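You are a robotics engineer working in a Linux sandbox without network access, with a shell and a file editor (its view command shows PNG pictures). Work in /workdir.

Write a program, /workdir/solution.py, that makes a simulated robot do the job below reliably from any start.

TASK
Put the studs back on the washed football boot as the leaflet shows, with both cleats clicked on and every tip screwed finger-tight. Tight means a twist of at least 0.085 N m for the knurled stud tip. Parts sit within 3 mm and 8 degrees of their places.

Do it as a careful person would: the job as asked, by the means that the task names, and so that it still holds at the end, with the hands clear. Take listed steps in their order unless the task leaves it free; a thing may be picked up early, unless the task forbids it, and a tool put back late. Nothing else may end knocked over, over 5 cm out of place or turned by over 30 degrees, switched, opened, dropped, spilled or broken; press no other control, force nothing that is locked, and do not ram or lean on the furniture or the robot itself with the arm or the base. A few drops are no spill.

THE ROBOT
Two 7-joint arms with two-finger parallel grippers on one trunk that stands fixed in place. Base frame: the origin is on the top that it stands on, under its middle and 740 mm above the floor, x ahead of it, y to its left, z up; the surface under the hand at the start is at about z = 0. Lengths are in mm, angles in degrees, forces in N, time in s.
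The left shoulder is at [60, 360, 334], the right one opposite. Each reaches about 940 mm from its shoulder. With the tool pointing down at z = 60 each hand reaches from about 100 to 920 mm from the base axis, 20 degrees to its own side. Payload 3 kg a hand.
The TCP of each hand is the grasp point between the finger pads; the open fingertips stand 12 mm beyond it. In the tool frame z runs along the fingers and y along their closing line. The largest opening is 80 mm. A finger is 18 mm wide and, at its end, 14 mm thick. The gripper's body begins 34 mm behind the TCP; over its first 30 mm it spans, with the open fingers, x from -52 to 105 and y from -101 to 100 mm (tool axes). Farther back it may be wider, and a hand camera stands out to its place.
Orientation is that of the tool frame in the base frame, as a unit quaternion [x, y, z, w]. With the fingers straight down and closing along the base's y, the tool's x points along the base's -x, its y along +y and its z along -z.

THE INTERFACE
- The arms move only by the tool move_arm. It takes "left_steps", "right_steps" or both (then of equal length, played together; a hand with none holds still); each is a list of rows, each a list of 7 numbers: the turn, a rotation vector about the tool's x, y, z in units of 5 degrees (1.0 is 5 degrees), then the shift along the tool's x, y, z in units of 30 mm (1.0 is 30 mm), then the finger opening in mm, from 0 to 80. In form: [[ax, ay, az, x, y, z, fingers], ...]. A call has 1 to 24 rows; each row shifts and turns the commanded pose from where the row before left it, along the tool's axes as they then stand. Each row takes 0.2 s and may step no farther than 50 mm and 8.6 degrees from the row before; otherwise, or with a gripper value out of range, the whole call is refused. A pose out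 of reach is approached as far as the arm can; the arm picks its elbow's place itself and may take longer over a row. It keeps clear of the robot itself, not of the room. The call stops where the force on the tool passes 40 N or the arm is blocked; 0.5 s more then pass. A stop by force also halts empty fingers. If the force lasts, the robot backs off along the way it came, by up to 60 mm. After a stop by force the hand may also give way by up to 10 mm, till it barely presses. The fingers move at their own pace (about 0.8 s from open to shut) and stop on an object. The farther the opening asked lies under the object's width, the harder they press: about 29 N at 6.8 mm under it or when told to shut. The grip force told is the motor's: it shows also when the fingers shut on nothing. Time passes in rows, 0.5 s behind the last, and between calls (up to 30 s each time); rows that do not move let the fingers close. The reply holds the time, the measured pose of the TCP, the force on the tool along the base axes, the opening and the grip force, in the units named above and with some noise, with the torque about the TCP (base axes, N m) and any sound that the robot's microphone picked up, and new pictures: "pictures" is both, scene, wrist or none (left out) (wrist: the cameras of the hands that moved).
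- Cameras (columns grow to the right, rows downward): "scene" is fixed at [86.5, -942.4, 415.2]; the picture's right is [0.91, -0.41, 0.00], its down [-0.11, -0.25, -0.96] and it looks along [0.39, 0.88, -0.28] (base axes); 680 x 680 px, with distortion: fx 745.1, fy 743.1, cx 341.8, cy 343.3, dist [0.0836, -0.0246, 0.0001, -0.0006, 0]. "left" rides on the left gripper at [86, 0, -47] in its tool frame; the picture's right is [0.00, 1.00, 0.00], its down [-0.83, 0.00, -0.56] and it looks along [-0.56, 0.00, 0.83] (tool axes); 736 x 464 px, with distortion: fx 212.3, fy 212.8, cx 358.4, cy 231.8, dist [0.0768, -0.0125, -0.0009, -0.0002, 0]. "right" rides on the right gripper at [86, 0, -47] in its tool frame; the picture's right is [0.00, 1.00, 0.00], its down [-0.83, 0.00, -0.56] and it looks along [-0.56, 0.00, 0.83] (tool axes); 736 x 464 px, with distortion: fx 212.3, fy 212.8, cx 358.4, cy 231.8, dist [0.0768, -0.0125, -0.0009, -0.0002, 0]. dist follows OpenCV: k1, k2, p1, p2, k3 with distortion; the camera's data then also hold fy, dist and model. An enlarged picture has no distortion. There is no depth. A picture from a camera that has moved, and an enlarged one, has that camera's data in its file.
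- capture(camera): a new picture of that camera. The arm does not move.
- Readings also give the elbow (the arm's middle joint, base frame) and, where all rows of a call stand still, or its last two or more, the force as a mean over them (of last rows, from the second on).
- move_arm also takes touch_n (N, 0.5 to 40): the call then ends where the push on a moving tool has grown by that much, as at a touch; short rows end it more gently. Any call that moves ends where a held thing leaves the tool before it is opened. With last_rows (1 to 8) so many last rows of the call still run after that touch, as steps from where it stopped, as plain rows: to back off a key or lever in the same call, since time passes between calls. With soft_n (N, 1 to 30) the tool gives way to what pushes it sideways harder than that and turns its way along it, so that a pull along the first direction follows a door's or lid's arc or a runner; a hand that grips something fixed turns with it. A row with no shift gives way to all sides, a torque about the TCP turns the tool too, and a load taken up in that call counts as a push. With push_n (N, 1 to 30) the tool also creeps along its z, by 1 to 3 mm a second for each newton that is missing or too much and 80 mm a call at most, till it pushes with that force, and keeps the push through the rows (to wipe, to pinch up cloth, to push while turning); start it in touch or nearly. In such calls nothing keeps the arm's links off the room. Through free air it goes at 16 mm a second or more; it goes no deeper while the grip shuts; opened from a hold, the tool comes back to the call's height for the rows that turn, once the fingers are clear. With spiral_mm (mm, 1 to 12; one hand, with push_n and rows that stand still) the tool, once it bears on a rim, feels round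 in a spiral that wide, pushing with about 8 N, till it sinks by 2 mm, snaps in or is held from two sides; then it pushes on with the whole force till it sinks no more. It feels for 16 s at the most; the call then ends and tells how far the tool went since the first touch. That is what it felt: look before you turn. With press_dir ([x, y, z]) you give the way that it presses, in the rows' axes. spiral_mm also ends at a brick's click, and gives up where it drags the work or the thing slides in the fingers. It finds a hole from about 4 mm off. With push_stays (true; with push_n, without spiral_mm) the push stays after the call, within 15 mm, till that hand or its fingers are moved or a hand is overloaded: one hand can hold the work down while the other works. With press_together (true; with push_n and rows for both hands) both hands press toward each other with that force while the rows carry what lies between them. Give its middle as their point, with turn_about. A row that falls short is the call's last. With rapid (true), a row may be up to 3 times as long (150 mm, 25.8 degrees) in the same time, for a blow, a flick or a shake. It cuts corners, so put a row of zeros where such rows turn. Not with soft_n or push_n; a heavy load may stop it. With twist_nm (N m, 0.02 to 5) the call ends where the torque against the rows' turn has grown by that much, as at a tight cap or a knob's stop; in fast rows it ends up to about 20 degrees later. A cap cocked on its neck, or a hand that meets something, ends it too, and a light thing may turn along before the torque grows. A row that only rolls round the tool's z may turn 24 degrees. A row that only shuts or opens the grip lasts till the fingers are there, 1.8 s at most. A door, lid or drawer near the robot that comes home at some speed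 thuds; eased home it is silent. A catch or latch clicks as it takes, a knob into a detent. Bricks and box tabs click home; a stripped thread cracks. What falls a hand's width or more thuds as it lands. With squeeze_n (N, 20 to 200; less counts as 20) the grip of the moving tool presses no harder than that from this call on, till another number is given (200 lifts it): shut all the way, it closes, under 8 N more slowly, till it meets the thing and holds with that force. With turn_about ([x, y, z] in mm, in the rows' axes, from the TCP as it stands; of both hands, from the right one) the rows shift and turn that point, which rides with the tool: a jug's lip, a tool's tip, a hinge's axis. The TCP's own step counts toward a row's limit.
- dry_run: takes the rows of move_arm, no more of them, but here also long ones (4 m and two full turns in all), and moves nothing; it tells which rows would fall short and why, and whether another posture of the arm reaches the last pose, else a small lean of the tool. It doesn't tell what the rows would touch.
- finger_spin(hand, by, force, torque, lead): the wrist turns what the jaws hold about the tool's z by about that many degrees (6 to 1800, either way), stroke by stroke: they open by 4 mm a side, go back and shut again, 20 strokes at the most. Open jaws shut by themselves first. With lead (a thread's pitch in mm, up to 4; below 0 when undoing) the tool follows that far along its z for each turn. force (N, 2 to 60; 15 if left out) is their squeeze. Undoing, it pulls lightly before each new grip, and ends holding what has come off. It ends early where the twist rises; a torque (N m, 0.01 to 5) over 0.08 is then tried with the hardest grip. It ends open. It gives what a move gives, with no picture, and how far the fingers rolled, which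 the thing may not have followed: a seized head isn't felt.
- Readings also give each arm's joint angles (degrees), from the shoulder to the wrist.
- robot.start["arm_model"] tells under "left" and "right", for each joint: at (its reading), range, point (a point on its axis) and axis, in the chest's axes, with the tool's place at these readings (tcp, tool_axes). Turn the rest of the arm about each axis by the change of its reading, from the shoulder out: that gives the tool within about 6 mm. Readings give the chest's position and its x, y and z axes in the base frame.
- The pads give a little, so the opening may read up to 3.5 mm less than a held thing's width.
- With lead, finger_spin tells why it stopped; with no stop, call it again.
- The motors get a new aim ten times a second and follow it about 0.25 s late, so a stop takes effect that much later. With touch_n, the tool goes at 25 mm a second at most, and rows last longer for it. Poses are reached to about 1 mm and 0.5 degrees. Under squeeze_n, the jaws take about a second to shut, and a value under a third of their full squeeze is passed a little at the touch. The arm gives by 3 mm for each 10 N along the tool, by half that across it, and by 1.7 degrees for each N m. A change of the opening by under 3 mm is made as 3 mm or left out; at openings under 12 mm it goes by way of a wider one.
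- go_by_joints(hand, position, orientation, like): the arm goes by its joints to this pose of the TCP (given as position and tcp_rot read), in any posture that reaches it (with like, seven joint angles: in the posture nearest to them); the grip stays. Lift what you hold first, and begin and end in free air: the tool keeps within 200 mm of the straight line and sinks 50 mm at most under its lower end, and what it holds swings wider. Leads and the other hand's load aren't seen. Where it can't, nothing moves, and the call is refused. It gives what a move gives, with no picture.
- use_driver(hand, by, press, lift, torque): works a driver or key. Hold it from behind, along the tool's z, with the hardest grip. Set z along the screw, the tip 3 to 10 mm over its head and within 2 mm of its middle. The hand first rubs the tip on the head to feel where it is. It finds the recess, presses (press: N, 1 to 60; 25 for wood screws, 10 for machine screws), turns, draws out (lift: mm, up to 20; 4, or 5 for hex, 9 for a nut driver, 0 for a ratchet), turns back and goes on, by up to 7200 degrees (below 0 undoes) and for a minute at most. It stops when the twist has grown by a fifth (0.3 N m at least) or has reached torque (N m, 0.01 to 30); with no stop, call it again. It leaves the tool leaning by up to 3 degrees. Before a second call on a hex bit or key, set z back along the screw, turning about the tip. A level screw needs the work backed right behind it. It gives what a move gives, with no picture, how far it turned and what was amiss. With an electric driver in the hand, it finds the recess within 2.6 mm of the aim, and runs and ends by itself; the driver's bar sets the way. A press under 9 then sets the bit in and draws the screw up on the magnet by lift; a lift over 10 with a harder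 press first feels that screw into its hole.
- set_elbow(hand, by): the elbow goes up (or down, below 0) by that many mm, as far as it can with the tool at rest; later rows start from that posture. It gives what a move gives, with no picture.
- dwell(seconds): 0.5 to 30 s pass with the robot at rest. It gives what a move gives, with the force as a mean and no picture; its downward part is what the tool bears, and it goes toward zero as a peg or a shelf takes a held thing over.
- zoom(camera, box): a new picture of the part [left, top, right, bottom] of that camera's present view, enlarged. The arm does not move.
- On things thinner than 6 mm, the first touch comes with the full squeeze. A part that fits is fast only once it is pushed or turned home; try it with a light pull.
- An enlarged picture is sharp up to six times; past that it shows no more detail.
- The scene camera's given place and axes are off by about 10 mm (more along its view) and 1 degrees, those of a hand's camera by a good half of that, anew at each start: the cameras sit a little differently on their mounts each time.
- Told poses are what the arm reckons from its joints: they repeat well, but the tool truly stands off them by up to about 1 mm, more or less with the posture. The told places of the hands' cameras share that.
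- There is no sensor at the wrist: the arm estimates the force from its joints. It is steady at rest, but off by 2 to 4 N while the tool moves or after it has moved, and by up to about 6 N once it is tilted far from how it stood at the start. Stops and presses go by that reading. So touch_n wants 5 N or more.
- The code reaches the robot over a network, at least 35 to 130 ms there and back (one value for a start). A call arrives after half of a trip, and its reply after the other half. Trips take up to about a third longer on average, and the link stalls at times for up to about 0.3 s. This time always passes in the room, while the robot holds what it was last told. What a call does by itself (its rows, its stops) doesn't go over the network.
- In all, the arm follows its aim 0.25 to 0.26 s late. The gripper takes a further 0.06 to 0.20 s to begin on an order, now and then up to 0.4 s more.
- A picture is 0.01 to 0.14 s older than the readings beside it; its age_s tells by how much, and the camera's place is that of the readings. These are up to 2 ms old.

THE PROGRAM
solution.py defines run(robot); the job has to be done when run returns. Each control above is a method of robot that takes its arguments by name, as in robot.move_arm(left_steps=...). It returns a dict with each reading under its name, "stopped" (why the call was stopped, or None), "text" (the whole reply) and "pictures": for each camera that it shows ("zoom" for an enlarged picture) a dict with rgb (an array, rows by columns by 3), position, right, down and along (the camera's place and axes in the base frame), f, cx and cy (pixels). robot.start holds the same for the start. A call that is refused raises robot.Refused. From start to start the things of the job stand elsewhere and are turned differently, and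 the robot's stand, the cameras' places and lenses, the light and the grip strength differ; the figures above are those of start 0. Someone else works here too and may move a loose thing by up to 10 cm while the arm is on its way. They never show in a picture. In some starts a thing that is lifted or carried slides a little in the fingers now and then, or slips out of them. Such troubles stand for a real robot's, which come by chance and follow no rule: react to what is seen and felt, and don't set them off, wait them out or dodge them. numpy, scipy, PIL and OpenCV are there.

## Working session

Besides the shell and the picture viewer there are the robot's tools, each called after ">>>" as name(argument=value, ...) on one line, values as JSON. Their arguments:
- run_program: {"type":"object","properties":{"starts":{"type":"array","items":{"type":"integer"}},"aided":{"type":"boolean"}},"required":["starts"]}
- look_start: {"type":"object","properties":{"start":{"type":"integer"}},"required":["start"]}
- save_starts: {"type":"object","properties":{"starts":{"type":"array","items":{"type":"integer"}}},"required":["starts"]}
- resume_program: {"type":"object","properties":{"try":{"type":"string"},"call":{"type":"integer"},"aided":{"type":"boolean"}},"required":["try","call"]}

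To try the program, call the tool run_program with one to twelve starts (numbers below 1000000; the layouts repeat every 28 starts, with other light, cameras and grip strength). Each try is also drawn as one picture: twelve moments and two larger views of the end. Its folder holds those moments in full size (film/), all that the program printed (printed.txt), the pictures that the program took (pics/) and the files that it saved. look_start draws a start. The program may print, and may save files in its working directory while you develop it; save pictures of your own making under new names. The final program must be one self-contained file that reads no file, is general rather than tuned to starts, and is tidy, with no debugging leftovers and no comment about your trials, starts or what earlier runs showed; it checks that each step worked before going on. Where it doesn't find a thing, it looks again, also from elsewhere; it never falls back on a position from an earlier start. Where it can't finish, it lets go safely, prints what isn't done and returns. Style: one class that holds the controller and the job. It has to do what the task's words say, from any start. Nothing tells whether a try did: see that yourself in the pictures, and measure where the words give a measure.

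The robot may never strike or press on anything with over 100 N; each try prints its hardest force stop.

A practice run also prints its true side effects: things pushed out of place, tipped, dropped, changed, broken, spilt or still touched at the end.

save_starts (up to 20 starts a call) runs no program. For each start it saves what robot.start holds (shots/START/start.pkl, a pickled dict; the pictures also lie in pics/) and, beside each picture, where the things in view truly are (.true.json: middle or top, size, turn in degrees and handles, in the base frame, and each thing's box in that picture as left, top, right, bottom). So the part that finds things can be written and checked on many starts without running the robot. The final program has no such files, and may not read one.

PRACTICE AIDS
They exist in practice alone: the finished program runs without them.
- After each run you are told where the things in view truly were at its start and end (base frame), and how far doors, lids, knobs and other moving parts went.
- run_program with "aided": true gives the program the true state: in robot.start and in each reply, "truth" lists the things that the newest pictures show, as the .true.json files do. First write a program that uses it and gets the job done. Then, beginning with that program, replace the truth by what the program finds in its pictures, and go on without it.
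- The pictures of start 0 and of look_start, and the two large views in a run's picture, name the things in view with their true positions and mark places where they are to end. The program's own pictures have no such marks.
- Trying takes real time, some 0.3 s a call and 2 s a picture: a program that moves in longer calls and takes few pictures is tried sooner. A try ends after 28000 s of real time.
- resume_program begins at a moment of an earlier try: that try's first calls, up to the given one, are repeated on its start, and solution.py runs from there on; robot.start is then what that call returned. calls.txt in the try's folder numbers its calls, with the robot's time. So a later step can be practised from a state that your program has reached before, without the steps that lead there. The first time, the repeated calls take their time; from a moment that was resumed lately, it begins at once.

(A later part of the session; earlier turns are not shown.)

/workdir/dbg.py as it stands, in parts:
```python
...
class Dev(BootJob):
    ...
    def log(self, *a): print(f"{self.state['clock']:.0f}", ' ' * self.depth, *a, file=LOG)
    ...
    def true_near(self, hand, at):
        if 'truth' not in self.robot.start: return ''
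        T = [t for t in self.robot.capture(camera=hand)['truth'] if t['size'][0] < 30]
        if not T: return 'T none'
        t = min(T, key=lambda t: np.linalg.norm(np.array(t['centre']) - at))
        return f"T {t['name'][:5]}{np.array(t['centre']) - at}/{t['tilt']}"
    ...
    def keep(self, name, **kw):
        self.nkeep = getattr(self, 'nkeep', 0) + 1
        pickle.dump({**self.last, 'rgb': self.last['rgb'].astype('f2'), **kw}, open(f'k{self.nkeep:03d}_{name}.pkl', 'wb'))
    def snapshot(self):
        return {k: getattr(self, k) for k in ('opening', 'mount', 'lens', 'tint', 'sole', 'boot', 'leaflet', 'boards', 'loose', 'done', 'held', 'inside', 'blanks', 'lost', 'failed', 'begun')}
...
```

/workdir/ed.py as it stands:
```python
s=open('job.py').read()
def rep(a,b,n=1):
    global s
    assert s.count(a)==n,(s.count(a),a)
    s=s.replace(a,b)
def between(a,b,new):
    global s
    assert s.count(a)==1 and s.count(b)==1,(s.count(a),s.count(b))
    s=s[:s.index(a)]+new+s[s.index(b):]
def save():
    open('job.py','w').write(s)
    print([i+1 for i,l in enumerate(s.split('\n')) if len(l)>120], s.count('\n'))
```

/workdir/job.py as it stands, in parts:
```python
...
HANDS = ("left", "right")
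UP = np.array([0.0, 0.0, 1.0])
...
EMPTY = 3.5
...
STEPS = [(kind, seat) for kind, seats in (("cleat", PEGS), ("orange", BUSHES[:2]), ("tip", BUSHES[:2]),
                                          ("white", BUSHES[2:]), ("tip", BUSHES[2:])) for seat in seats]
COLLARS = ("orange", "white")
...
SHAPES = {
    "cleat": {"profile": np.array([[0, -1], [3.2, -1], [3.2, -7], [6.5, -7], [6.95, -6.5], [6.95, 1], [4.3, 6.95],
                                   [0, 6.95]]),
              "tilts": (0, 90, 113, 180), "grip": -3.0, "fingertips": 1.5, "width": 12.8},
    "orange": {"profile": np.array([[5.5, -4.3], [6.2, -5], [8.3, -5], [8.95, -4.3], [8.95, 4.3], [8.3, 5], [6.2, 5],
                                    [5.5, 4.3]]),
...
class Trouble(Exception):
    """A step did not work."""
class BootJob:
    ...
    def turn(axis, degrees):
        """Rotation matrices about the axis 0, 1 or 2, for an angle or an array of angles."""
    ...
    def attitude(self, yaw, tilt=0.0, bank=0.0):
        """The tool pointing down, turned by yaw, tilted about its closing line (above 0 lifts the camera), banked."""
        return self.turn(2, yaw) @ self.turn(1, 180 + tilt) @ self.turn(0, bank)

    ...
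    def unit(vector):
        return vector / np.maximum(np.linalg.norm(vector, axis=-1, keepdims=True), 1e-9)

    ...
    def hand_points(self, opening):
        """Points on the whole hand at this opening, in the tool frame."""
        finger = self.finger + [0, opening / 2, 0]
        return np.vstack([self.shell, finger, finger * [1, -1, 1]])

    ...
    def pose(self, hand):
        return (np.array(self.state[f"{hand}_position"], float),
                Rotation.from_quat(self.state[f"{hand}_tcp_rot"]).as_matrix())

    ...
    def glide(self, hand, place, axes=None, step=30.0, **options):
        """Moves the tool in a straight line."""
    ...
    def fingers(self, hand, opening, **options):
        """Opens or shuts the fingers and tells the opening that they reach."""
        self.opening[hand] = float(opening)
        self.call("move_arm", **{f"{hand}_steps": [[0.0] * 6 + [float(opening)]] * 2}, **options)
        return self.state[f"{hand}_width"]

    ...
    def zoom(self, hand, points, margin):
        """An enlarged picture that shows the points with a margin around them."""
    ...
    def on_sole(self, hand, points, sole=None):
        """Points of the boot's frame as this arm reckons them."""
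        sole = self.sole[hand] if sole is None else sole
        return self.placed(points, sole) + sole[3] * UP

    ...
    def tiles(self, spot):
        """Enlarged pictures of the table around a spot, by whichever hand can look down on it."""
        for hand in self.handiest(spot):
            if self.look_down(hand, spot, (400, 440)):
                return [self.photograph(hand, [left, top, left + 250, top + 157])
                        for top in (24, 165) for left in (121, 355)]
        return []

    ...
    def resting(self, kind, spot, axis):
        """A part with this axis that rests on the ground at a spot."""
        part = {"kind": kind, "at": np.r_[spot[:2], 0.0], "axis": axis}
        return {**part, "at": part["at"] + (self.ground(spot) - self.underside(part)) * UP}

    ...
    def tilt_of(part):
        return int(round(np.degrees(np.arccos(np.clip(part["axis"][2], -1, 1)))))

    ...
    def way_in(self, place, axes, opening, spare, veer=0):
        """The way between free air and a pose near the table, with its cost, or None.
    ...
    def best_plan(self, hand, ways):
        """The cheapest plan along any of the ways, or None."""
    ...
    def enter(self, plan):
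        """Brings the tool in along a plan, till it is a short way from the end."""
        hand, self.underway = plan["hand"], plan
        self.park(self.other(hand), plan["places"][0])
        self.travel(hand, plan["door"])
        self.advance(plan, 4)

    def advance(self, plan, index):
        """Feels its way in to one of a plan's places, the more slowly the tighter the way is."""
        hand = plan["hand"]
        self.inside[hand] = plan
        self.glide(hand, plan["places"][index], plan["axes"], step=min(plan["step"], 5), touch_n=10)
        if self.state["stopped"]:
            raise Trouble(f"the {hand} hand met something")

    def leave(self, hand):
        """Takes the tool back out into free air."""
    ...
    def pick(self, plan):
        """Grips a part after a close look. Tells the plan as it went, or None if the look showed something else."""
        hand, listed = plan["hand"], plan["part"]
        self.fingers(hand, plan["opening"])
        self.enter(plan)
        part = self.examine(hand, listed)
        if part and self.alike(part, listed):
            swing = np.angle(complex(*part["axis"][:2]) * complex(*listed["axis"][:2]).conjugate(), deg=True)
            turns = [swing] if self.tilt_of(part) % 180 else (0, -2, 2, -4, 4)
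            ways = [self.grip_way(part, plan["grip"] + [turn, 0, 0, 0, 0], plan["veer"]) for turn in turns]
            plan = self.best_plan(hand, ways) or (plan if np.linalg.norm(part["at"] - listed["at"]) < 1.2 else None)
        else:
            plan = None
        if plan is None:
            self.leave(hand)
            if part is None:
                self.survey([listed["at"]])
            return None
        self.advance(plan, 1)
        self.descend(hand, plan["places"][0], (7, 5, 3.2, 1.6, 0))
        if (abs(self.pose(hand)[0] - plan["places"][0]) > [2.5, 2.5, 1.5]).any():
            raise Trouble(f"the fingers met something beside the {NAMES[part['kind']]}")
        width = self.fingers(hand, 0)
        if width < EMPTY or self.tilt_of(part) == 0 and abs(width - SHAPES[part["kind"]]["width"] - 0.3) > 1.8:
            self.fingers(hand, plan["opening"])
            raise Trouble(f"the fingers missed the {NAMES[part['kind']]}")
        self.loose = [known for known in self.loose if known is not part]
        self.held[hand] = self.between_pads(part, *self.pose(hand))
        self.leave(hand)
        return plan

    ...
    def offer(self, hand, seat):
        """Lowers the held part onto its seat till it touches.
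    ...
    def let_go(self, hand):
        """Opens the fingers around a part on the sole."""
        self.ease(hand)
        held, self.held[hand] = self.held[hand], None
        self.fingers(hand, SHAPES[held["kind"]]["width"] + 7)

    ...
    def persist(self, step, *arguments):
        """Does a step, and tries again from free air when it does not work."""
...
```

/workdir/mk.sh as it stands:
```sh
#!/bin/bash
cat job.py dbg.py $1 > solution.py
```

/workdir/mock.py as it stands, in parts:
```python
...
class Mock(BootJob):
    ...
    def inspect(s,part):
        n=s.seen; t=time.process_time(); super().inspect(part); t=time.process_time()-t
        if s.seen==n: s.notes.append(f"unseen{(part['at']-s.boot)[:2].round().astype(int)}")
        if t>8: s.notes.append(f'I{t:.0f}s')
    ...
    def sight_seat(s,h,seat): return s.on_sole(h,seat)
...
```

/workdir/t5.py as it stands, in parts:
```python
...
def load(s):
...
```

View /workdir/v/a.png

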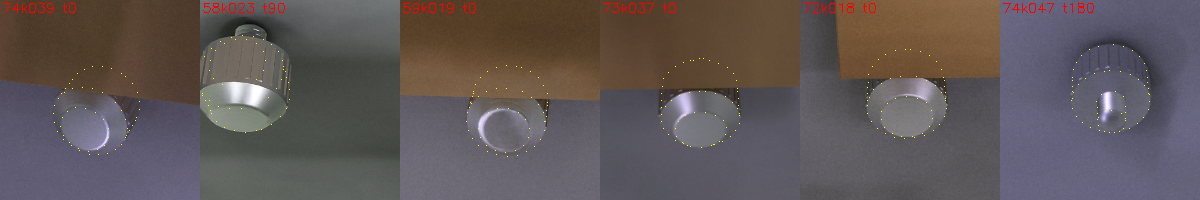

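```bash
cd /workdir; cat > exp60.py <<'EOF'
class Exp(Dev):
    spoiled = set()
    def slip_on(self, hand, seat):
        if tuple(seat) in self.spoiled: return super().slip_on(hand, seat)
        self.spoiled.add(tuple(seat))
        rng = np.random.default_rng(int(self.state['clock'] * 10))
        size = [3, 5, 8, 10.5, 15.5, 18][(len(self.spoiled) + self.n) % 6]
        off = self.turn(2, rng.uniform(0, 360)) @ [size, 0, 0]
        if size > 9 and off[0] * seat[0] > 0: off[0] *= -1
        self.sight_seat = lambda h, s: Dev.sight_seat(self, h, s) + off
        try: self.offer(hand, seat)
        finally: del self.sight_seat
        self.let_go(hand)
        self.leave(hand)
        self.zoom(hand, self.on_sole(hand, seat), 25); self.keep('spoiled')
        self.log('SPOILED', off, self.true_near(hand, self.on_sole(hand, seat)))
        self.underway = None
        raise Trouble(f'spoiled {size}')
def bases(robot):
    j = Dev(robot)
    for h in HANDS: j.persist(j.get_bearings, h)
    j.persist(j.take_stock)
    pickle.dump(j.snapshot(), open('s00.pkl', 'wb'))
    for b in HANDS:
        c = j.shoulder[b] * [1, 1, 0]
        for d in ([110, 0, 0], [70, -np.sign(c[1]) * 120, 0]):
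            for p in j.tiles(c + d):
                j.last = p; j.keep('tile')
        for phi in (0, 50, 95):
            j.inspect(j.resting('tip', c + j.turn(2, -np.sign(c[1]) * phi) @ [92, 0, 0], UP))
    b = 'right' if j.boot[1] > 0 else 'left'
    c = j.shoulder[b] * [1, 1, 0]
    for h in HANDS:
        found = []
        for yaw in range(0, 360, 10):
            for side in (-1, 1):
                ax = j.attitude(yaw, 50); fw = j.unit(ax[:, 2] * [1, 1, 0])
                end = c - 125 * fw + side * 85 * ax[:, 1] + 45 * UP
                plan = j.best_plan(h, [j.way_in(end, ax, 80, None)])
                if plan: found.append((plan['cost'], plan, fw, end))
        if not found: j.log('no probe', h); continue
        _, plan, fw, end = min(found, key=itemgetter(0))
        try:
            j.fingers(h, 80); j.enter(plan); j.advance(plan, 0)
            for a in range(10, 60, 5):
                j.glide(h, end + a * fw, plan['axes'], step=2, touch_n=8)
                pl, ax = j.pose(h); P = j.hand_points(80) @ ax.T + pl; r = np.linalg.norm((P - c)[:, :2], axis=1); n = len(j.shell)
                j.log('PROBE', h, b, a, f'short {np.linalg.norm(pl - end - a * fw):.1f} shell {r[:n].min():.0f} {j.shell[r[:n].argmin()]} fing {r[n:].min():.0f} F{j.state[h + "_ft_force"]}', j.state['stopped'], j.state['text'].split('\n')[0][:150])
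                if j.state['stopped'] or np.linalg.norm(pl - end - a * fw) > 9: break
            j.leave(h)
        except Trouble as t: j.log('trouble', t)
    j.persist(j.withdraw)
def run(robot):
    pickle.dump(robot.start, open('start.pkl', 'wb'))
    n = next(n for n in range(28) if np.allclose(pickle.load(open(f'/workdir/shots/{n}/start.pkl', 'rb'))['right_position'], robot.start['right_position'], atol=.3))
    if n in (1, 25): return bases(robot)
    STEPS[:] = [s for s in STEPS if s[0] in COLLARS]
    j = Exp(robot); j.n = n
    try: j.run()
    except Exception: traceback.print_exc(limit=-3)
EOF
./mk.sh exp60.py; LIM=400 timeout 550 python mock.py 2 14
```

```text
2 cpu347 picks0 stock5s/39legs/14 t[  86 -154]:r12b0c9 t[  95 -125]:r4b14 t[  86 -154]:r5b1c9 t[  95 -125]:r-10b-12 t[  86 -154]:l11b-1c9 t[  95 -125]:l5b13 t[  25 -368]:r-8 t[-87 -72]:l-16 R2/3s BAD cleat[  0. -27.]: operands could not be broadcast together with shapes (6,) (5,)  | cleat[ -3. -90.]: operands could not be broadcast together with shapes (6,) (5,)  | orange[-21.  91.]: operands could not be broadcast together with shapes (6,) (5,)  | orange[21. 91.]: operands could not be broadcast together with shapes (6,) (5,)  | tip[-21.  91.]: operands could not be broadcast together with shapes (6,) (5,)  | tip[21. 91.]: operands could not be broadcast together with shapes (6,) (5,)  | white[-28.  -5.]: operands could not be broadcast together with shapes (6,) (5,)  | white[28. -5.]: operands could not be broadcast together with shapes (6,) (5,)  | white[-29. -50.]: operands could not be broadcast together with shapes (6,) (5,)  | white[ 29. -50.]: operands could not be broadcast together with shapes (6,) (5,)  | tip[-28.  -5.]: operands could not be broadcast together with shapes (6,) (5,)  | tip[28.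 -5.]: operands could not be broadcast together with shapes (6,) (5,)  | tip[-29. -50.]: operands could not be broadcast together with shapes (6,) (5,)  | tip[ 29. -50.]: operands could not be broadcast together with shapes (6,) (5,) 
14 cpu397 picks0 stock8s/44legs/14 c[-54 -89]:r48b-2c18 t[85 -8]:r-30b-1 t[85 -8]:l-29b0c4 t[85 -8]:r-8b0c4 t[-31  73]:r62b0c19 BAD cleat[  0. -27.]: operands could not be broadcast together with shapes (6,) (5,)  | cleat[ -3. -90.]: operands could not be broadcast together with shapes (6,) (5,)  | orange[-21.  91.]: operands could not be broadcast together with shapes (6,) (5,)  | orange[21. 91.]: operands could not be broadcast together with shapes (6,) (5,)  | tip[-21.  91.]: NOPLAN TIMEOUT persist>next_step>fetch>choose>plan_fetch><genexpr>>grips>polished>leeway>distances
Trying again: there is no free way for the right arm
```

```bash
cd /workdir && python - <<'EOF'
exec(open('ed.py').read())
rep('''plan["grip"] + [turn, 0, 0, 0, 0], plan''','''plan["grip"] + turn * np.eye(6)[0], plan''')
rep('''        if width < EMPTY or self.tilt_of(part) == 0 and abs(width - SHAPES[part["kind"]]["width"] - 0.3) > 1.8:
''','''        square = self.tilt_of(part) == 0 and not plan["grip"][5]
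        if width < EMPTY or square and abs(width - SHAPES[part["kind"]]["width"] - 0.3) > 1.8:
''')
save()
EOF
./mk.sh exp60.py; LIM=400 timeout 500 python mock.py 2 14 | cut -c1-600
```

```text
[] 1902
2 cpu235 picks20 stock6s/39legs/14 t[  86 -154]:r12b0c9 c[-89  71]:l-8 t[  25 -368]:r-8 t[  95 -125]:r-16 t[-87 -72]:l-16 R4/1s t[88 88]:l-8
14 cpu398 picks18 stock7s/44legs/14 c[-54 -89]:r48b-2c18 t[85 -8]:r-30b-1 t[-31  73]:l59b-1c29 R3/4s R4/0s t[ -18 -380]:r-8 R4/1s t[  10 -346]:r-8 t[ 110 -111]:r24 BAD cleat[  0. -27.]: 'NoneType' object is not a mapping | tip[ 29. -50.]: NOPLAN TIMEOUT persist>next_step>fetch>choose>plan_fetch><genexpr>>grips>polished
```

>>> run_program(starts=[1,25,3,4,6,7], aided=true)

```text
start 1: the program ran to its end; ended at 327 s after 245 calls; force stops 0; side effects: none; picture: runs/055_start1/film.png
truly, at the start (base frame, mm): orange stud collar middle [375.0, 419.0, 21.0], turned -114.0 degrees; orange stud collar middle [354.0, 373.0, 21.0], turned -114.0 degrees; white stud collar middle [334.0, 327.0, 20.0], turned -114.0 degrees; white stud collar middle [313.0, 282.0, 20.0], turned -114.0 degrees; white stud collar middle [421.0, 398.0, 20.0], turned -114.0 degrees; white stud collar middle [400.0, 353.0, 20.0], turned -114.0 degrees; blue cleat middle [157.0, 209.0, 7.0], turned -35.0 degrees; knurled stud tip middle [149.0, -261.0, 8.0], turned 63.0 degrees; knurled stud tip middle [168.0, 82.0, 8.0], turned -78.0 degrees; knurled stud tip middle [176.0, -315.0, 8.0], turned 58.0 degrees; knurled stud tip middle [154.0, -167.0, 8.0], turned 121.0 degrees; knurled stud tip middle [358.0, -307.0, 8.0], turned 95.0 degrees; knurled stud tip middle [191.0, -189.0, 8.0], turned -7.0 degrees; boot leaflet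 middle [532.0, -119.0, 133.0], turned -74.0 degrees; football boot middle [240.0, 50.0, 96.0], turned -90.0 degrees
truly, at the end (base frame, mm): orange stud collar middle [375.0, 419.0, 21.0], turned -114.0 degrees; orange stud collar middle [354.0, 373.0, 21.0], turned -114.0 degrees; white stud collar middle [334.0, 327.0, 20.0], turned -114.0 degrees; white stud collar middle [313.0, 282.0, 20.0], turned -114.0 degrees; white stud collar middle [421.0, 398.0, 20.0], turned -114.0 degrees; white stud collar middle [400.0, 353.0, 20.0], turned -114.0 degrees; blue cleat middle [157.0, 209.0, 7.0], turned -35.0 degrees; knurled stud tip middle [149.0, -261.0, 8.0], turned 63.0 degrees; knurled stud tip middle [168.0, 82.0, 8.0], turned -78.0 degrees; knurled stud tip middle [176.0, -315.0, 8.0], turned 58.0 degrees; knurled stud tip middle [154.0, -167.0, 8.0], turned 121.0 degrees; knurled stud tip middle [358.0, -307.0, 8.0], turned 95.0 degrees; knurled stud tip middle [191.0, -189.0, 8.0], turned -7.0 degrees

start 25: the program ran to its end; ended at 375 s after 253 calls; force stops 0; side effects: none; picture: runs/055_start25/film.png
truly, at the start (base frame, mm): orange stud collar middle [145.0, 237.0, 21.0], turned -74.0 degrees; orange stud collar middle [159.0, 188.0, 21.0], turned -74.0 degrees; white stud collar middle [172.0, 140.0, 20.0], turned -74.0 degrees; white stud collar middle [186.0, 92.0, 20.0], turned -74.0 degrees; white stud collar middle [193.0, 250.0, 20.0], turned -74.0 degrees; white stud collar middle [207.0, 202.0, 20.0], turned -74.0 degrees; blue cleat middle [340.0, 75.0, 7.0], turned -17.0 degrees; blue cleat middle [143.0, 9.0, 7.0], turned -21.0 degrees; knurled stud tip middle [118.0, -162.0, 8.0], turned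 30.0 degrees; knurled stud tip middle [344.0, -93.0, 8.0], turned -124.0 degrees; boot leaflet middle [511.0, -423.0, 133.0], turned -92.0 degrees
truly, at the end (base frame, mm): orange stud collar middle [145.0, 237.0, 21.0], turned -74.0 degrees; orange stud collar middle [159.0, 188.0, 21.0], turned -74.0 degrees; white stud collar middle [172.0, 140.0, 20.0], turned -74.0 degrees; white stud collar middle [186.0, 92.0, 20.0], turned -74.0 degrees; white stud collar middle [193.0, 250.0, 20.0], turned -74.0 degrees; white stud collar middle [207.0, 202.0, 20.0], turned -74.0 degrees; blue cleat middle [340.0, 75.0, 7.0], turned -17.0 degrees; blue cleat middle [143.0, 9.0, 7.0], turned -21.0 degrees; knurled stud tip middle [118.0, -162.0, 8.0], turned 30.0 degrees; knurled stud tip middle [157.0, -492.0, 8.0], turned 37.0 degrees

start 3: the program ran to its end; ended at 3151 s after 2025 calls; force stops 0; side effects: none; picture: runs/055_start3/film.png
truly, at the start (base frame, mm): orange stud collar middle [191.0, 258.0, 21.0], turned -73.0 degrees; orange stud collar middle [206.0, 210.0, 21.0], turned -73.0 degrees; white stud collar middle [220.0, 162.0, 20.0], turned -73.0 degrees; white stud collar middle [234.0, 114.0, 20.0], turned -73.0 degrees; white stud collar middle [239.0, 272.0, 20.0], turned -73.0 degrees; white stud collar middle [253.0, 224.0, 20.0], turned -73.0 degrees; blue cleat middle [395.0, 384.0, 7.0], turned 84.0 degrees; blue cleat middle [286.0, 368.0, 7.0], turned -138.0 degrees; knurled stud tip middle [200.0, -234.0, 8.0], turned 45.0 degrees; knurled stud tip middle [265.0, -282.0, 8.0], turned 125.0 degrees; knurled stud tip middle [416.0, -315.0, 8.0], turned -31.0 degrees; knurled stud tip middle [211.0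, -179.0, 8.0], turned -155.0 degrees; knurled stud tip middle [323.0, -412.0, 8.0], turned -171.0 degrees; knurled stud tip middle [422.0, -201.0, 8.0], turned 144.0 degrees; boot leaflet middle [627.0, -247.0, 133.0], turned -94.0 degrees; football boot middle [290.0, -50.0, 96.0], turned -90.0 degrees
truly, at the end (base frame, mm): orange stud collar middle [309.0, 43.0, 149.0], turned -51.0 degrees; orange stud collar middle [269.0, 43.0, 149.0], turned -50.0 degrees; white stud collar middle [262.0, -53.0, 147.0], turned -20.0 degrees; white stud collar middle [318.0, -105.0, 149.0], turned -11.0 degrees; white stud collar middle [260.0, -99.0, 147.0], turned -23.0 degrees; white stud collar middle [317.0, -53.0, 147.0], turned 166.0 degrees; blue cleat middle [395.0, 384.0, 7.0], turned 84.0 degrees; blue cleat middle [286.0, 368.0, 7.0], turned -138.0 degrees; knurled stud tip middle [200.0, -234.0, 8.0], turned 45.0 degrees; knurled stud tip middle [265.0, -282.0, 8.0], turned 125.0 degrees; knurled stud tip middle [416.0, -315.0, 8.0], turned -31.0 degrees; knurled stud tip middle [211.0, -179.0, 8.0], turned -155.0 degrees; knurled stud tip middle [323.0, -412.0, 8.0], turned -171.0 degrees; knurled stud tip middle [422.0, -201.0, 8.0], turned 144.0 degrees
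Trying again: spoiled 15.5
Trying again: the orange collar has shifted in the fingers
Trying again: spoiled 18
Trying again: spoiled 3
Trying again: spoiled 5
Trying again: spoiled 8
Trying again: spoiled 10.5
Trying again: no white collar is to be found within reach
Trying again: no white collar is to be found within reach
Trying again: no white collar is to be found within reach
Trying again: no white collar is to be found within reach
Trying again: no white collar is to be found within reach
Trying again: no white collar is to be found within reach
Giving up: no white collar is to be found within reach
Not fitted: white collar

start 4: the program ran to its end; ended at 1118 s after 762 calls; force stops 0; side effects: none; picture: runs/055_start4/film.png
truly, at the start (base frame, mm): orange stud collar middle [344.0, 413.0, 21.0], turned -101.0 degrees; orange stud collar middle [335.0, 364.0, 21.0], turned -101.0 degrees; white stud collar middle [325.0, 315.0, 20.0], turned -101.0 degrees; white stud collar middle [316.0, 266.0, 20.0], turned -101.0 degrees; white stud collar middle [393.0, 404.0, 20.0], turned -101.0 degrees; white stud collar middle [384.0, 355.0, 20.0], turned -101.0 degrees; blue cleat middle [384.0, 145.0, 7.0], turned 138.0 degrees; blue cleat middle [357.0, -36.0, 7.0], turned -2.0 degrees; knurled stud tip middle [403.0, -317.0, 8.0], turned -173.0 degrees; knurled stud tip middle [410.0, 26.0, 8.0], turned -4.0 degrees; knurled stud tip middle [210.0, -208.0, 8.0], turned 131.0 degrees; knurled stud tip middle [360.0, -300.0, 8.0], turned -62.0 degrees; knurled stud tip middle [231.0, -91.0, 8.0], turned 142.0 degrees; knurled stud tip middle [426.0, -167.0, 8.0], turned 43.0 degrees; boot leaflet middle [595.0, -166.0, 133.0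], turned -94.0 degrees; football boot middle [290.0, 50.0, 96.0], turned -90.0 degrees
truly, at the end (base frame, mm): orange stud collar middle [310.0, 141.0, 149.0], turned -70.0 degrees; orange stud collar middle [270.0, 141.0, 149.0], turned 87.0 degrees; white stud collar middle [262.0, 45.0, 147.0], turned 155.0 degrees; white stud collar middle [317.0, 45.0, 147.0], turned 69.0 degrees; white stud collar middle [319.0, -1.0, 146.0], turned 60.0 degrees; white stud collar middle [260.0, 0.0, 147.0], turned -117.0 degrees; knurled stud tip middle [403.0, -317.0, 8.0], turned -173.0 degrees; knurled stud tip middle [410.0, 26.0, 8.0], turned -4.0 degrees; knurled stud tip middle [210.0, -208.0, 8.0], turned 131.0 degrees; knurled stud tip middle [360.0, -300.0, 8.0], turned -62.0 degrees; knurled stud tip middle [231.0, -91.0, 8.0], turned 142.0 degrees; knurled stud tip middle [426.0, -167.0, 8.0], turned 43.0 degrees
Trying again: spoiled 18
Trying again: the orange collar has shifted in the fingers
Trying again: spoiled 3
Trying again: spoiled 5
Trying again: spoiled 8
Trying again: spoiled 10.5
Trying again: spoiled 15.5
All studs are on the boot.

start 6: the program ran to its end; ended at 1095 s after 772 calls; force stops 0; side effects: none; picture: runs/055_start6/film.png
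truly, at the start (base frame, mm): orange stud collar middle [358.0, 67.0, 21.0], turned -89.0 degrees; orange stud collar middle [358.0, 17.0, 21.0], turned -89.0 degrees; white stud collar middle [359.0, -33.0, 20.0], turned -89.0 degrees; white stud collar middle [359.0, -83.0, 20.0], turned -89.0 degrees; white stud collar middle [408.0, 68.0, 20.0], turned -89.0 degrees; white stud collar middle [408.0, 18.0, 20.0], turned -89.0 degrees; blue cleat middle [148.0, 161.0, 7.0], turned 15.0 degrees; blue cleat middle [213.0, -45.0, 7.0], turned -55.0 degrees; knurled stud tip middle [184.0, -468.0, 8.0], turned 136.0 degrees; knurled stud tip middle [345.0, -579.0, 8.0], turned 52.0 degrees; knurled stud tip middle [329.0, -241.0, 8.0], turned 33.0 degrees; knurled stud tip middle [359.0, -443.0, 8.0], turned -141.0 degrees; knurled stud tip middle [306.0, -557.0, 8.0], turned 85.0 degrees; knurled stud tip middle [328.0, -176.0, 8.0], turned -109.0 degrees; football boot middle [240.0, -200.0, 96.0], turned -90.0 degrees; peg board middle [383.0, -8.0, 10.0], turned -89.0 degrees
truly, at the end (base frame, mm): orange stud collar middle [221.0, -109.0, 149.0], turned 160.0 degrees; orange stud collar middle [262.0, -109.0, 149.0], turned 145.0 degrees; white stud collar middle [212.0, -205.0, 147.0], turned -157.0 degrees; white stud collar middle [267.0, -205.0, 147.0], turned 18.0 degrees; white stud collar middle [269.0, -250.0, 146.0], turned -147.0 degrees; white stud collar middle [210.0, -249.0, 147.0], turned -81.0 degrees; blue cleat middle [148.0, 161.0, 7.0], turned 15.0 degrees; blue cleat middle [213.0, -45.0, 7.0], turned -55.0 degrees; knurled stud tip middle [184.0, -468.0, 8.0], turned 136.0 degrees; knurled stud tip middle [345.0, -579.0, 8.0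], turned 52.0 degrees; knurled stud tip middle [329.0, -241.0, 8.0], turned 33.0 degrees; knurled stud tip middle [359.0, -443.0, 8.0], turned -141.0 degrees; knurled stud tip middle [306.0, -557.0, 8.0], turned 85.0 degrees; knurled stud tip middle [328.0, -176.0, 8.0], turned -109.0 degrees
Trying again: spoiled 5
Trying again: spoiled 8
Trying again: spoiled 10.5
Trying again: spoiled 15.5
Trying again: spoiled 18
Trying again: the white collar slipped out of the fingers
Trying again: spoiled 3
All studs are on the boot.

start 7: the program ran to its end; ended at 4006 s after 2358 calls; force stops 1, the hardest at 40 N; side effects: none; picture: runs/055_start7/film.png
truly, at the start (base frame, mm): white stud collar middle [412.0, 380.0, 20.0], turned -83.0 degrees; white stud collar middle [419.0, 331.0, 20.0], turned -83.0 degrees; blue cleat middle [414.0, 25.0, 7.0], turned -27.0 degrees; blue cleat middle [372.0, 147.0, 7.0], turned -95.0 degrees; knurled stud tip middle [356.0, -307.0, 8.0], turned 119.0 degrees; knurled stud tip middle [219.0, -264.0, 8.0], turned -108.0 degrees; knurled stud tip middle [323.0, -79.0, 8.0], turned -109.0 degrees; knurled stud tip middle [383.0, -48.0, 8.0], turned 106.0 degrees; knurled stud tip middle [408.0, -173.0, 8.0], turned 99.0 degrees; knurled stud tip middle [209.0, -64.0, 8.0], turned 126.0 degrees; boot leaflet middle [583.0, -150.0, 133.0], turned -88.0 degrees
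truly, at the end (base frame, mm): orange stud collar middle [313.0, 142.0, 149.0], turned 141.0 degrees; orange stud collar middle [272.0, 142.0, 149.0], turned -150.0 degrees; white stud collar middle [319.0, 46.0, 147.0], turned -20.0 degrees; white stud collar middle [264.0, 47.0, 147.0], turned -62.0 degrees; white stud collar middle [360.0, 192.0, 8.0], turned -3.0 degrees; white stud collar middle [261.0, 2.0, 147.0], turned -113.0 degrees; blue cleat middle [414.0, 25.0, 7.0], turned -27.0 degrees; blue cleat middle [372.0, 147.0, 7.0], turned -95.0 degrees; knurled stud tip middle [356.0, -307.0, 8.0], turned 119.0 degrees; knurled stud tip middle [219.0, -264.0, 8.0], turned -108.0 degrees; knurled stud tip middle [323.0, -79.0, 8.0], turned -109.0 degrees; knurled stud tip middle [383.0, -48.0, 8.0], turned 106.0 degrees; knurled stud tip middle [408.0, -173.0, 8.0], turned 99.0 degrees; knurled stud tip middle [209.0, -64.0, 8.0], turned 126.0 degrees
Trying again: spoiled 8
Trying again: the orange collar has shifted in the fingers
Trying again: spoiled 10.5
Trying again: spoiled 15.5
Trying again: the white collar does not go onto its seat
Trying again: the white collar slipped out of the fingers
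Trying again: spoiled 18
Trying again: spoiled 3
Trying again: no white collar is to be found within reach
Trying again: no white collar is to be found within reach
Trying again: no white collar is to be found within reach
Trying again: no white collar is to be found within reach
Trying again: no white collar is to be found within reach
Trying again: no white collar is to be found within reach
Trying again: no white collar is to be found within reach
Giving up: no white collar is to be found within reach
Not fitted: white collar
```

```bash
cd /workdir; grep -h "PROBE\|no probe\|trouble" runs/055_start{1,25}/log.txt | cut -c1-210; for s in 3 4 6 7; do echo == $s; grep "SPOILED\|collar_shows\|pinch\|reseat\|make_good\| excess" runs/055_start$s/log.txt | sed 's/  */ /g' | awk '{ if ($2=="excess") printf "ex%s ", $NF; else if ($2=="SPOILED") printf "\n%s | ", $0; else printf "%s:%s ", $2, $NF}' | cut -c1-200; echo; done
```

```text
289  PROBE left right 10 short 1.4 shell 115 [ 95.  -14.  -49.5] fing 104 F[1.7, -0.6, 0.2] None clock: 289.2
290  PROBE left right 15 short 3.2 shell 114 [ 95.  -14.  -49.5] fing 103 F[0.9, -0.1, -0.5] None clock: 290.4
292  PROBE left right 20 short 8.2 shell 114 [ 95.  -14.  -49.5] fing 103 F[1.0, 0.0, -0.5] None clock: 291.9
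294  PROBE left right 25 short 13.2 shell 114 [ 95.  -14.  -49.5] fing 103 F[0.9, -0.1, -0.4] None clock: 293.9
313  PROBE right right 10 short 0.6 shell 116 [ 95.  -14.  -49.5] fing 104 F[-1.4, -1.8, -2.3] None clock: 312.9
317  PROBE right right 15 short 0.8 shell 113 [ 95.  -14.  -49.5] fing 101 F[-0.5, -3.0, -2.7] None clock: 316.6
318  PROBE right right 20 short 5.5 shell 113 [ 95.  -14.  -49.5] fing 101 F[-0.6, -3.1, -2.7] None clock: 317.7
320  PROBE right right 25 short 10.5 shell 113 [ 95.  -14.  -49.5] fing 101 F[-0.7, -3.0, -2.7] None clock: 319.5
333  PROBE left left 10 short 0.3 shell 116 [ 95.  -14.  -49.5] fing 105 F[-0.4, -0.9, 0.6] None clock: 332.8
334  PROBE left left 15 short 3.3 shell 115 [ 95.  -14.  -49.5] fing 103 F[-0.4, -0.5, -0.1] None clock: 334.0
336  PROBE left left 20 short 8.3 shell 115 [ 95.  -14.  -49.5] fing 103 F[-0.2, -0.4, 0.1] None clock: 335.6
338  PROBE left left 25 short 13.2 shell 115 [ 95.  -14.  -49.5] fing 103 F[-0.3, -0.4, 0.1] None clock: 337.7
360  PROBE right left 10 short 0.3 shell 116 [ 95.   14.  -49.5] fing 105 F[4.5, 0.4, 0.4] None clock: 360.3
362  PROBE right left 15 short 4.4 shell 116 [ 95.   14.  -49.5] fing 104 F[4.8, 2.0, 1.0] None clock: 361.6
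363  PROBE right left 20 short 9.4 shell 116 [ 95.   14.  -49.5] fing 104 F[4.8, 1.9, 1.1] None clock: 363.2
== 3

240 SPOILED [ 3.5 15.1 0. ] T orang[ 4.6 15.5 -2.1]/7 | ex0.7 collar_shows:False reseat:False make_good:cpu9 ex-0.5 
412 SPOILED [-13.4 -12. 0. ] T orang[-14.9 -11.8 -1.1]/0 | ex0.3 collar_shows:False reseat:False make_good:cpu6 ex-0.7 
610 SPOILED [1.6 2.5 0. ] T white[ 0.5 -0.2 0.5]/0 | ex-0.4 collar_shows:True reseat:True make_good:True ex-0.7 
691 SPOILED [-3.8 3.3 0. ] T white[-4.4 2.4 3.5]/22 | ex5.8 pinch:None ex0.3 collar_shows:True reseat:True make_good:True ex0.3 
800 SPOILED [ 7.4 -3. 0. ] T white[ 7.5 -3.3 3.5]/22 | ex4.9 pinch:None ex-0.7 collar_shows:True reseat:True make_good:True ex-0.9 
976 SPOILED [-5.5 -8.9 0. ] T white[ -6.1 -10.7 1.7]/22 | ex4.2 pinch:None ex4.9 reseat:False make_good:cpu12 

== 4

254 SPOILED [ 4.1 17.5 0. ] T orang[ 4.1 20. -2.3]/7 | ex-2.3 make_good:cpu7 ex-0.4 
506 SPOILED [-1. -2.8 0. ] T orang[-2.2 -3.1 2.7]/37 | ex6.9 pinch:None ex-0.3 collar_shows:True reseat:True make_good:True ex-0.4 
613 SPOILED [ 1.6 -4.7 0. ] T white[ 2.2 -4.4 3.3]/23 | ex5.7 pinch:None ex-0.2 collar_shows:True reseat:True make_good:True ex-0.0 
722 SPOILED [-7.9 -0.9 0. ] T white[-8. -0.3 3.3]/22 | ex5.0 pinch:None ex-0.4 collar_shows:True reseat:True make_good:True ex-0.3 
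828 SPOILED [ 8.5 -6.2 0. ] T white[ 8.4 -6.5 2.3]/22 | ex4.5 pinch:None ex-0.7 collar_shows:True reseat:True make_good:True ex-1.0 
942 SPOILED [ -6.2 -14.2 0. ] T white[ -5.6 -14.5 -0.9]/3 | ex-1.2 collar_shows:False reseat:False make_good:cpu11 ex-0.8 

== 6

265 SPOILED [-2.7 -4.2 0. ] T orang[-1.9 -2.2 3. ]/32 | ex6.7 pinch:None ex0.3 collar_shows:True reseat:True make_good:True ex0.5 
368 SPOILED [ 3.1 -7.4 0. ] T orang[ 4.1 -8.8 3. ]/38 | ex7.6 pinch:None ex7.0 collar_shows:True reseat:True make_good:True ex0.2 
473 SPOILED [ 9.9 -3.4 0. ] T white[ 8.9 -3.9 3.6]/21 | ex5.6 pinch:None ex0.3 collar_shows:True reseat:True make_good:True ex0.2 
574 SPOILED [-9.8 12. 0. ] T white[-9.3 11.4 0.6]/0 | ex0.1 collar_shows:False reseat:False make_good:cpu8 ex0.3 
767 SPOILED [16.9 -6.1 0. ] T white[15.2 -7.7 0.6]/1 | ex-0.1 collar_shows:False reseat:False make_good:cpu12 ex0.3 
1029 SPOILED [2.4 1.8 0. ] T white[ 4. -0.7 2.6]/23 | ex5.3 pinch:None ex-0.2 collar_shows:True reseat:True make_good:True ex-0.2 

== 7

256 SPOILED [2.1 7.7 0. ] T orang[ 0.5 12.4 1.6]/33 | ex6.0 pinch:None ex0.7 collar_shows:False reseat:False make_good:cpu8 ex0.3 
465 SPOILED [-4.6 -9.4 0. ] T orang[ -4.8 -11.5 2.6]/36 | ex7.3 pinch:None ex0.2 collar_shows:True reseat:True make_good:True ex0.2 
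563 SPOILED [ 4.3 -14.9 0. ] T white[ 3.3 -15.8 0.2]/0 | ex0.2 collar_shows:False reseat:False make_good:cpu7 ex0.3 collar_shows:False reseat:False make_good:cpu13 ex0.1 
928 SPOILED [ -1.3 -18. 0. ] T white[ -1.4 -18. 0.4]/0 | ex-0.0 collar_shows:False reseat:False make_good:cpu10 ex0.1 
1141 SPOILED [2. 2.2 0. ] T white[0.5 0.6 0.4]/1 | ex-0.1 collar_shows:True reseat:True make_good:True ex-0.1 
```

```bash
cd /workdir; awk '$1>=1141' runs/055_start7/log.txt | head -48 | cut -c1-200; echo; awk '$1>=976' runs/055_start3/log.txt | head -16 | cut -c1-200
```

```text
1141   SPOILED [2.  2.2 0. ] T white[0.5 0.6 0.4]/1
1141  next_step RAISED Trouble('spoiled 3') 
1146    sight_bushes left [[-28.   -5.  146.4] [ 29.  -50.  146.4] [ 28.   -5.  -> True  
1152    excess left white [-29.  -50.  146.4] -> -0.1  
1156     sight_bushes left [[-29.  -50.  146.4]] -> True  
1156     collar_shows left white [-29.  -50.  146.4] -> True  
1156    reseat left white [-29.  -50.  146.4] -0.1 -> True  
1156   make_good left white [-29.  -50.  146.4] -> True  
1161   excess left white [-29.  -50.  146.4] -> -0.1  
1162  next_step  -> None DONE boot[291.5  51.3  -0.7] 
1162   plan_fetch 2 <r [50 41  2 -6 10  0] c3.0 (white [359.9 192.8   3.5]  1.57)> cpu28
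1207   examine right -> (tip [361.7 191.3   8. ]  2.00) k56 w25.1 T white[-1.7  0.7  0. ]/48 
1210   plan_fetch 1 None cpu98
1297    examine right -> None k57 w25.1 T blue [82.1  3.  -1. ]/0 
1302    examine right -> None k58 w25.1 T white[-5.9  1.3 -4.5]/0 
1307   survey [[ 191.5   51.3] [ 361.5  301.3] [ 411.5   51.3] [ 361.5  -> None {'peg board': '[397.9 300.5  97.5]', 'block': '[ 321.8 -199.7   90. ]'} t[ 357 -307]2.0 t[ 219 -264]2.0 t[ 409 -172]2.0 
1314   examine right -> None k59 w25.1 T white[  2.3 -19.6 129. ]/0 
1318   examine right -> None k60 w25.1 T blue [110.1  62.4 -11. ]/0 
1326   examine right -> None k61 w25.1 T blue [109.8  44.4 -11. ]/0 
1329   examine right -> None k62 w25.1 T blue [109.6  26.4 -11. ]/0 
1334   examine right -> None k63 w25.1 T blue [109.4   8.4 -11. ]/0 
1342   examine right -> None k64 w25.1 T white[ 97.2  35.4 -10. ]/48 
1352   examine right -> None k65 w25.1 T blue [ 50.3  81.1 -11. ]/0 
1357   examine right -> None k66 w25.1 T blue [ 50.1  63.1 -11. ]/0 
1361   examine right -> None k67 w25.1 T blue [ 49.8  45.1 -11. ]/0 
1365   examine right -> None k68 w25.1 T blue [ 49.6  27.1 -11. ]/0 
1368   examine right -> None k69 w25.1 T blue [ 49.4   9.1 -11. ]/0 
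1372   examine right -> None k70 w25.1 T blue [ 49.2  -8.9 -11. ]/0 
1442    examine right -> None k71 w25.1 T knurl[ 32.8 -42.    0. ]/0 
1450    examine right -> None k72 w25.1 T knurl[-38.3 -98.3 -10. ]/0 
1460    examine right -> None k73 w25.1 T orang[-4.3 -0.6  0.5]/0 
1460   survey [[ 201.5  221.3] [ 461.5  201.3] [ 461.5  -98.7] [ 201.5  -> None {'peg board': '[399.  300.4  97.4]', 'block': '[ 321.3 -200.2   90. ]'} t[ 357 -307]2.0 t[ 219 -264]2.0 t[ 409 -172]2.0 
1488   survey [[ 311.5  481.3] [ 521.5  431.3] [ 591.5  151.3] [ 311.5  -> None {'peg board': '[398.6 301.3  97.4]', 'block': '[ 320.8 -200.2   90. ]'} t[ 357 -307]2.0 t[ 219 -264]2.0 t[ 409 -172]2.0 
1488  next_step RAISED Trouble('no white collar is to be found within reach') 
1562    examine right -> None k74 w25.1 T blue [81.7  1.9 -1. ]/0 
1566    examine right -> None k75 w25.1 T white[-5.2  1.6 -4.5]/0 
1566   survey [[ 191.5   51.3] [ 361.5  301.3] [ 411.5   51.3] [ 361.5  -> None {'peg board': '[398.1 300.4  97.4]', 'block': '[ 321.8 -199.7   90. ]'} t[ 357 -307]2.0 t[ 219 -264]2.0 t[ 409 -172]2.0 
1571   examine right -> None k76 w25.1 T white[  2.3 -19.6 129. ]/0 
1575   examine right -> None k77 w25.1 T blue [110.1  62.4 -11. ]/0 
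1581   examine right -> None k78 w25.1 T blue [109.8  44.4 -11. ]/0 
1585   examine right -> None k79 w25.1 T blue [109.6  26.4 -11. ]/0 
1589   examine right -> None k80 w25.1 T blue [109.4   8.4 -11. ]/0 
1598   examine right -> None k81 w25.1 T white[ 97.2  35.4 -10. ]/48 
1607   examine right -> None k82 w25.1 T blue [ 50.3  81.1 -11. ]/0 
1612   examine right -> None k83 w25.1 T blue [ 50.1  63.1 -11. ]/0 
1616   examine right -> None k84 w25.1 T blue [ 49.8  45.1 -11. ]/0 
1620   examine right -> None k85 w25.1 T blue [ 49.6  27.1 -11. ]/0 
1624   examine right -> None k86 w25.1 T blue [ 49.4   9.1 -11. ]/0 

976   SPOILED [-5.5 -8.9  0. ] T white[ -6.1 -10.7   1.7]/22
976  next_step RAISED Trouble('spoiled 10.5') 
982    sight_bushes left [[ 28.   -5.  146.4] [-29.  -50.  146.4] [-28.   -5.  -> True  
987    excess left white [ 29.  -50.  146.4] -> 4.2  
1002        descend [-0.1 -0.2  0.5] 
1020        descend [-0.3 -0.3 -2.2] 
1024     pinch left white [ 29.  -50.  146.4] -> None  
1027     excess left white [ 29.  -50.  146.4] -> 4.9  
1032     sight_bushes left [[ 29.  -50.  146.4]] -> False  
1032    reseat left white [ 29.  -50.  146.4] 4.2 -> False  
1050     examine left -> None k51 w0.0 T knurl[ 68.1 -59.9   0. ]/0 
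1060     examine right -> None k52 w24.8 T orang[ 46.7 -49.2 133.5]/0 
1060    survey [319.  -98.8 147.3] -> None {'peg board': '[236.8 192.4 107. ]', 'block': '[ 319.2 -225.    92.5]'} t[ 322 -412]2.0 t[ 415 -314]2.0 t[ 265 -282]2.0 t[ 200 -234]2.0 t[ 421 -200]2.0 t[ 21
1060   make_good left white [ 29.  -50.  146.4] -> False  cpu12
1094   survey [[ 189.3  -48.8] [ 359.3  201.2] [ 409.3  -48.8] [ 359.3  -> None {'peg board': '[236.2 192.7 106.8]', 'block': '[ 318.9 -224.7   92.8]'} t[ 322 -412]2.0 t[ 415 -314]2.0 t[ 265 -282]2.0 
1128   examine left -> None k53 w0.0 T white[  2.8 -19.1 129. ]/0 
```

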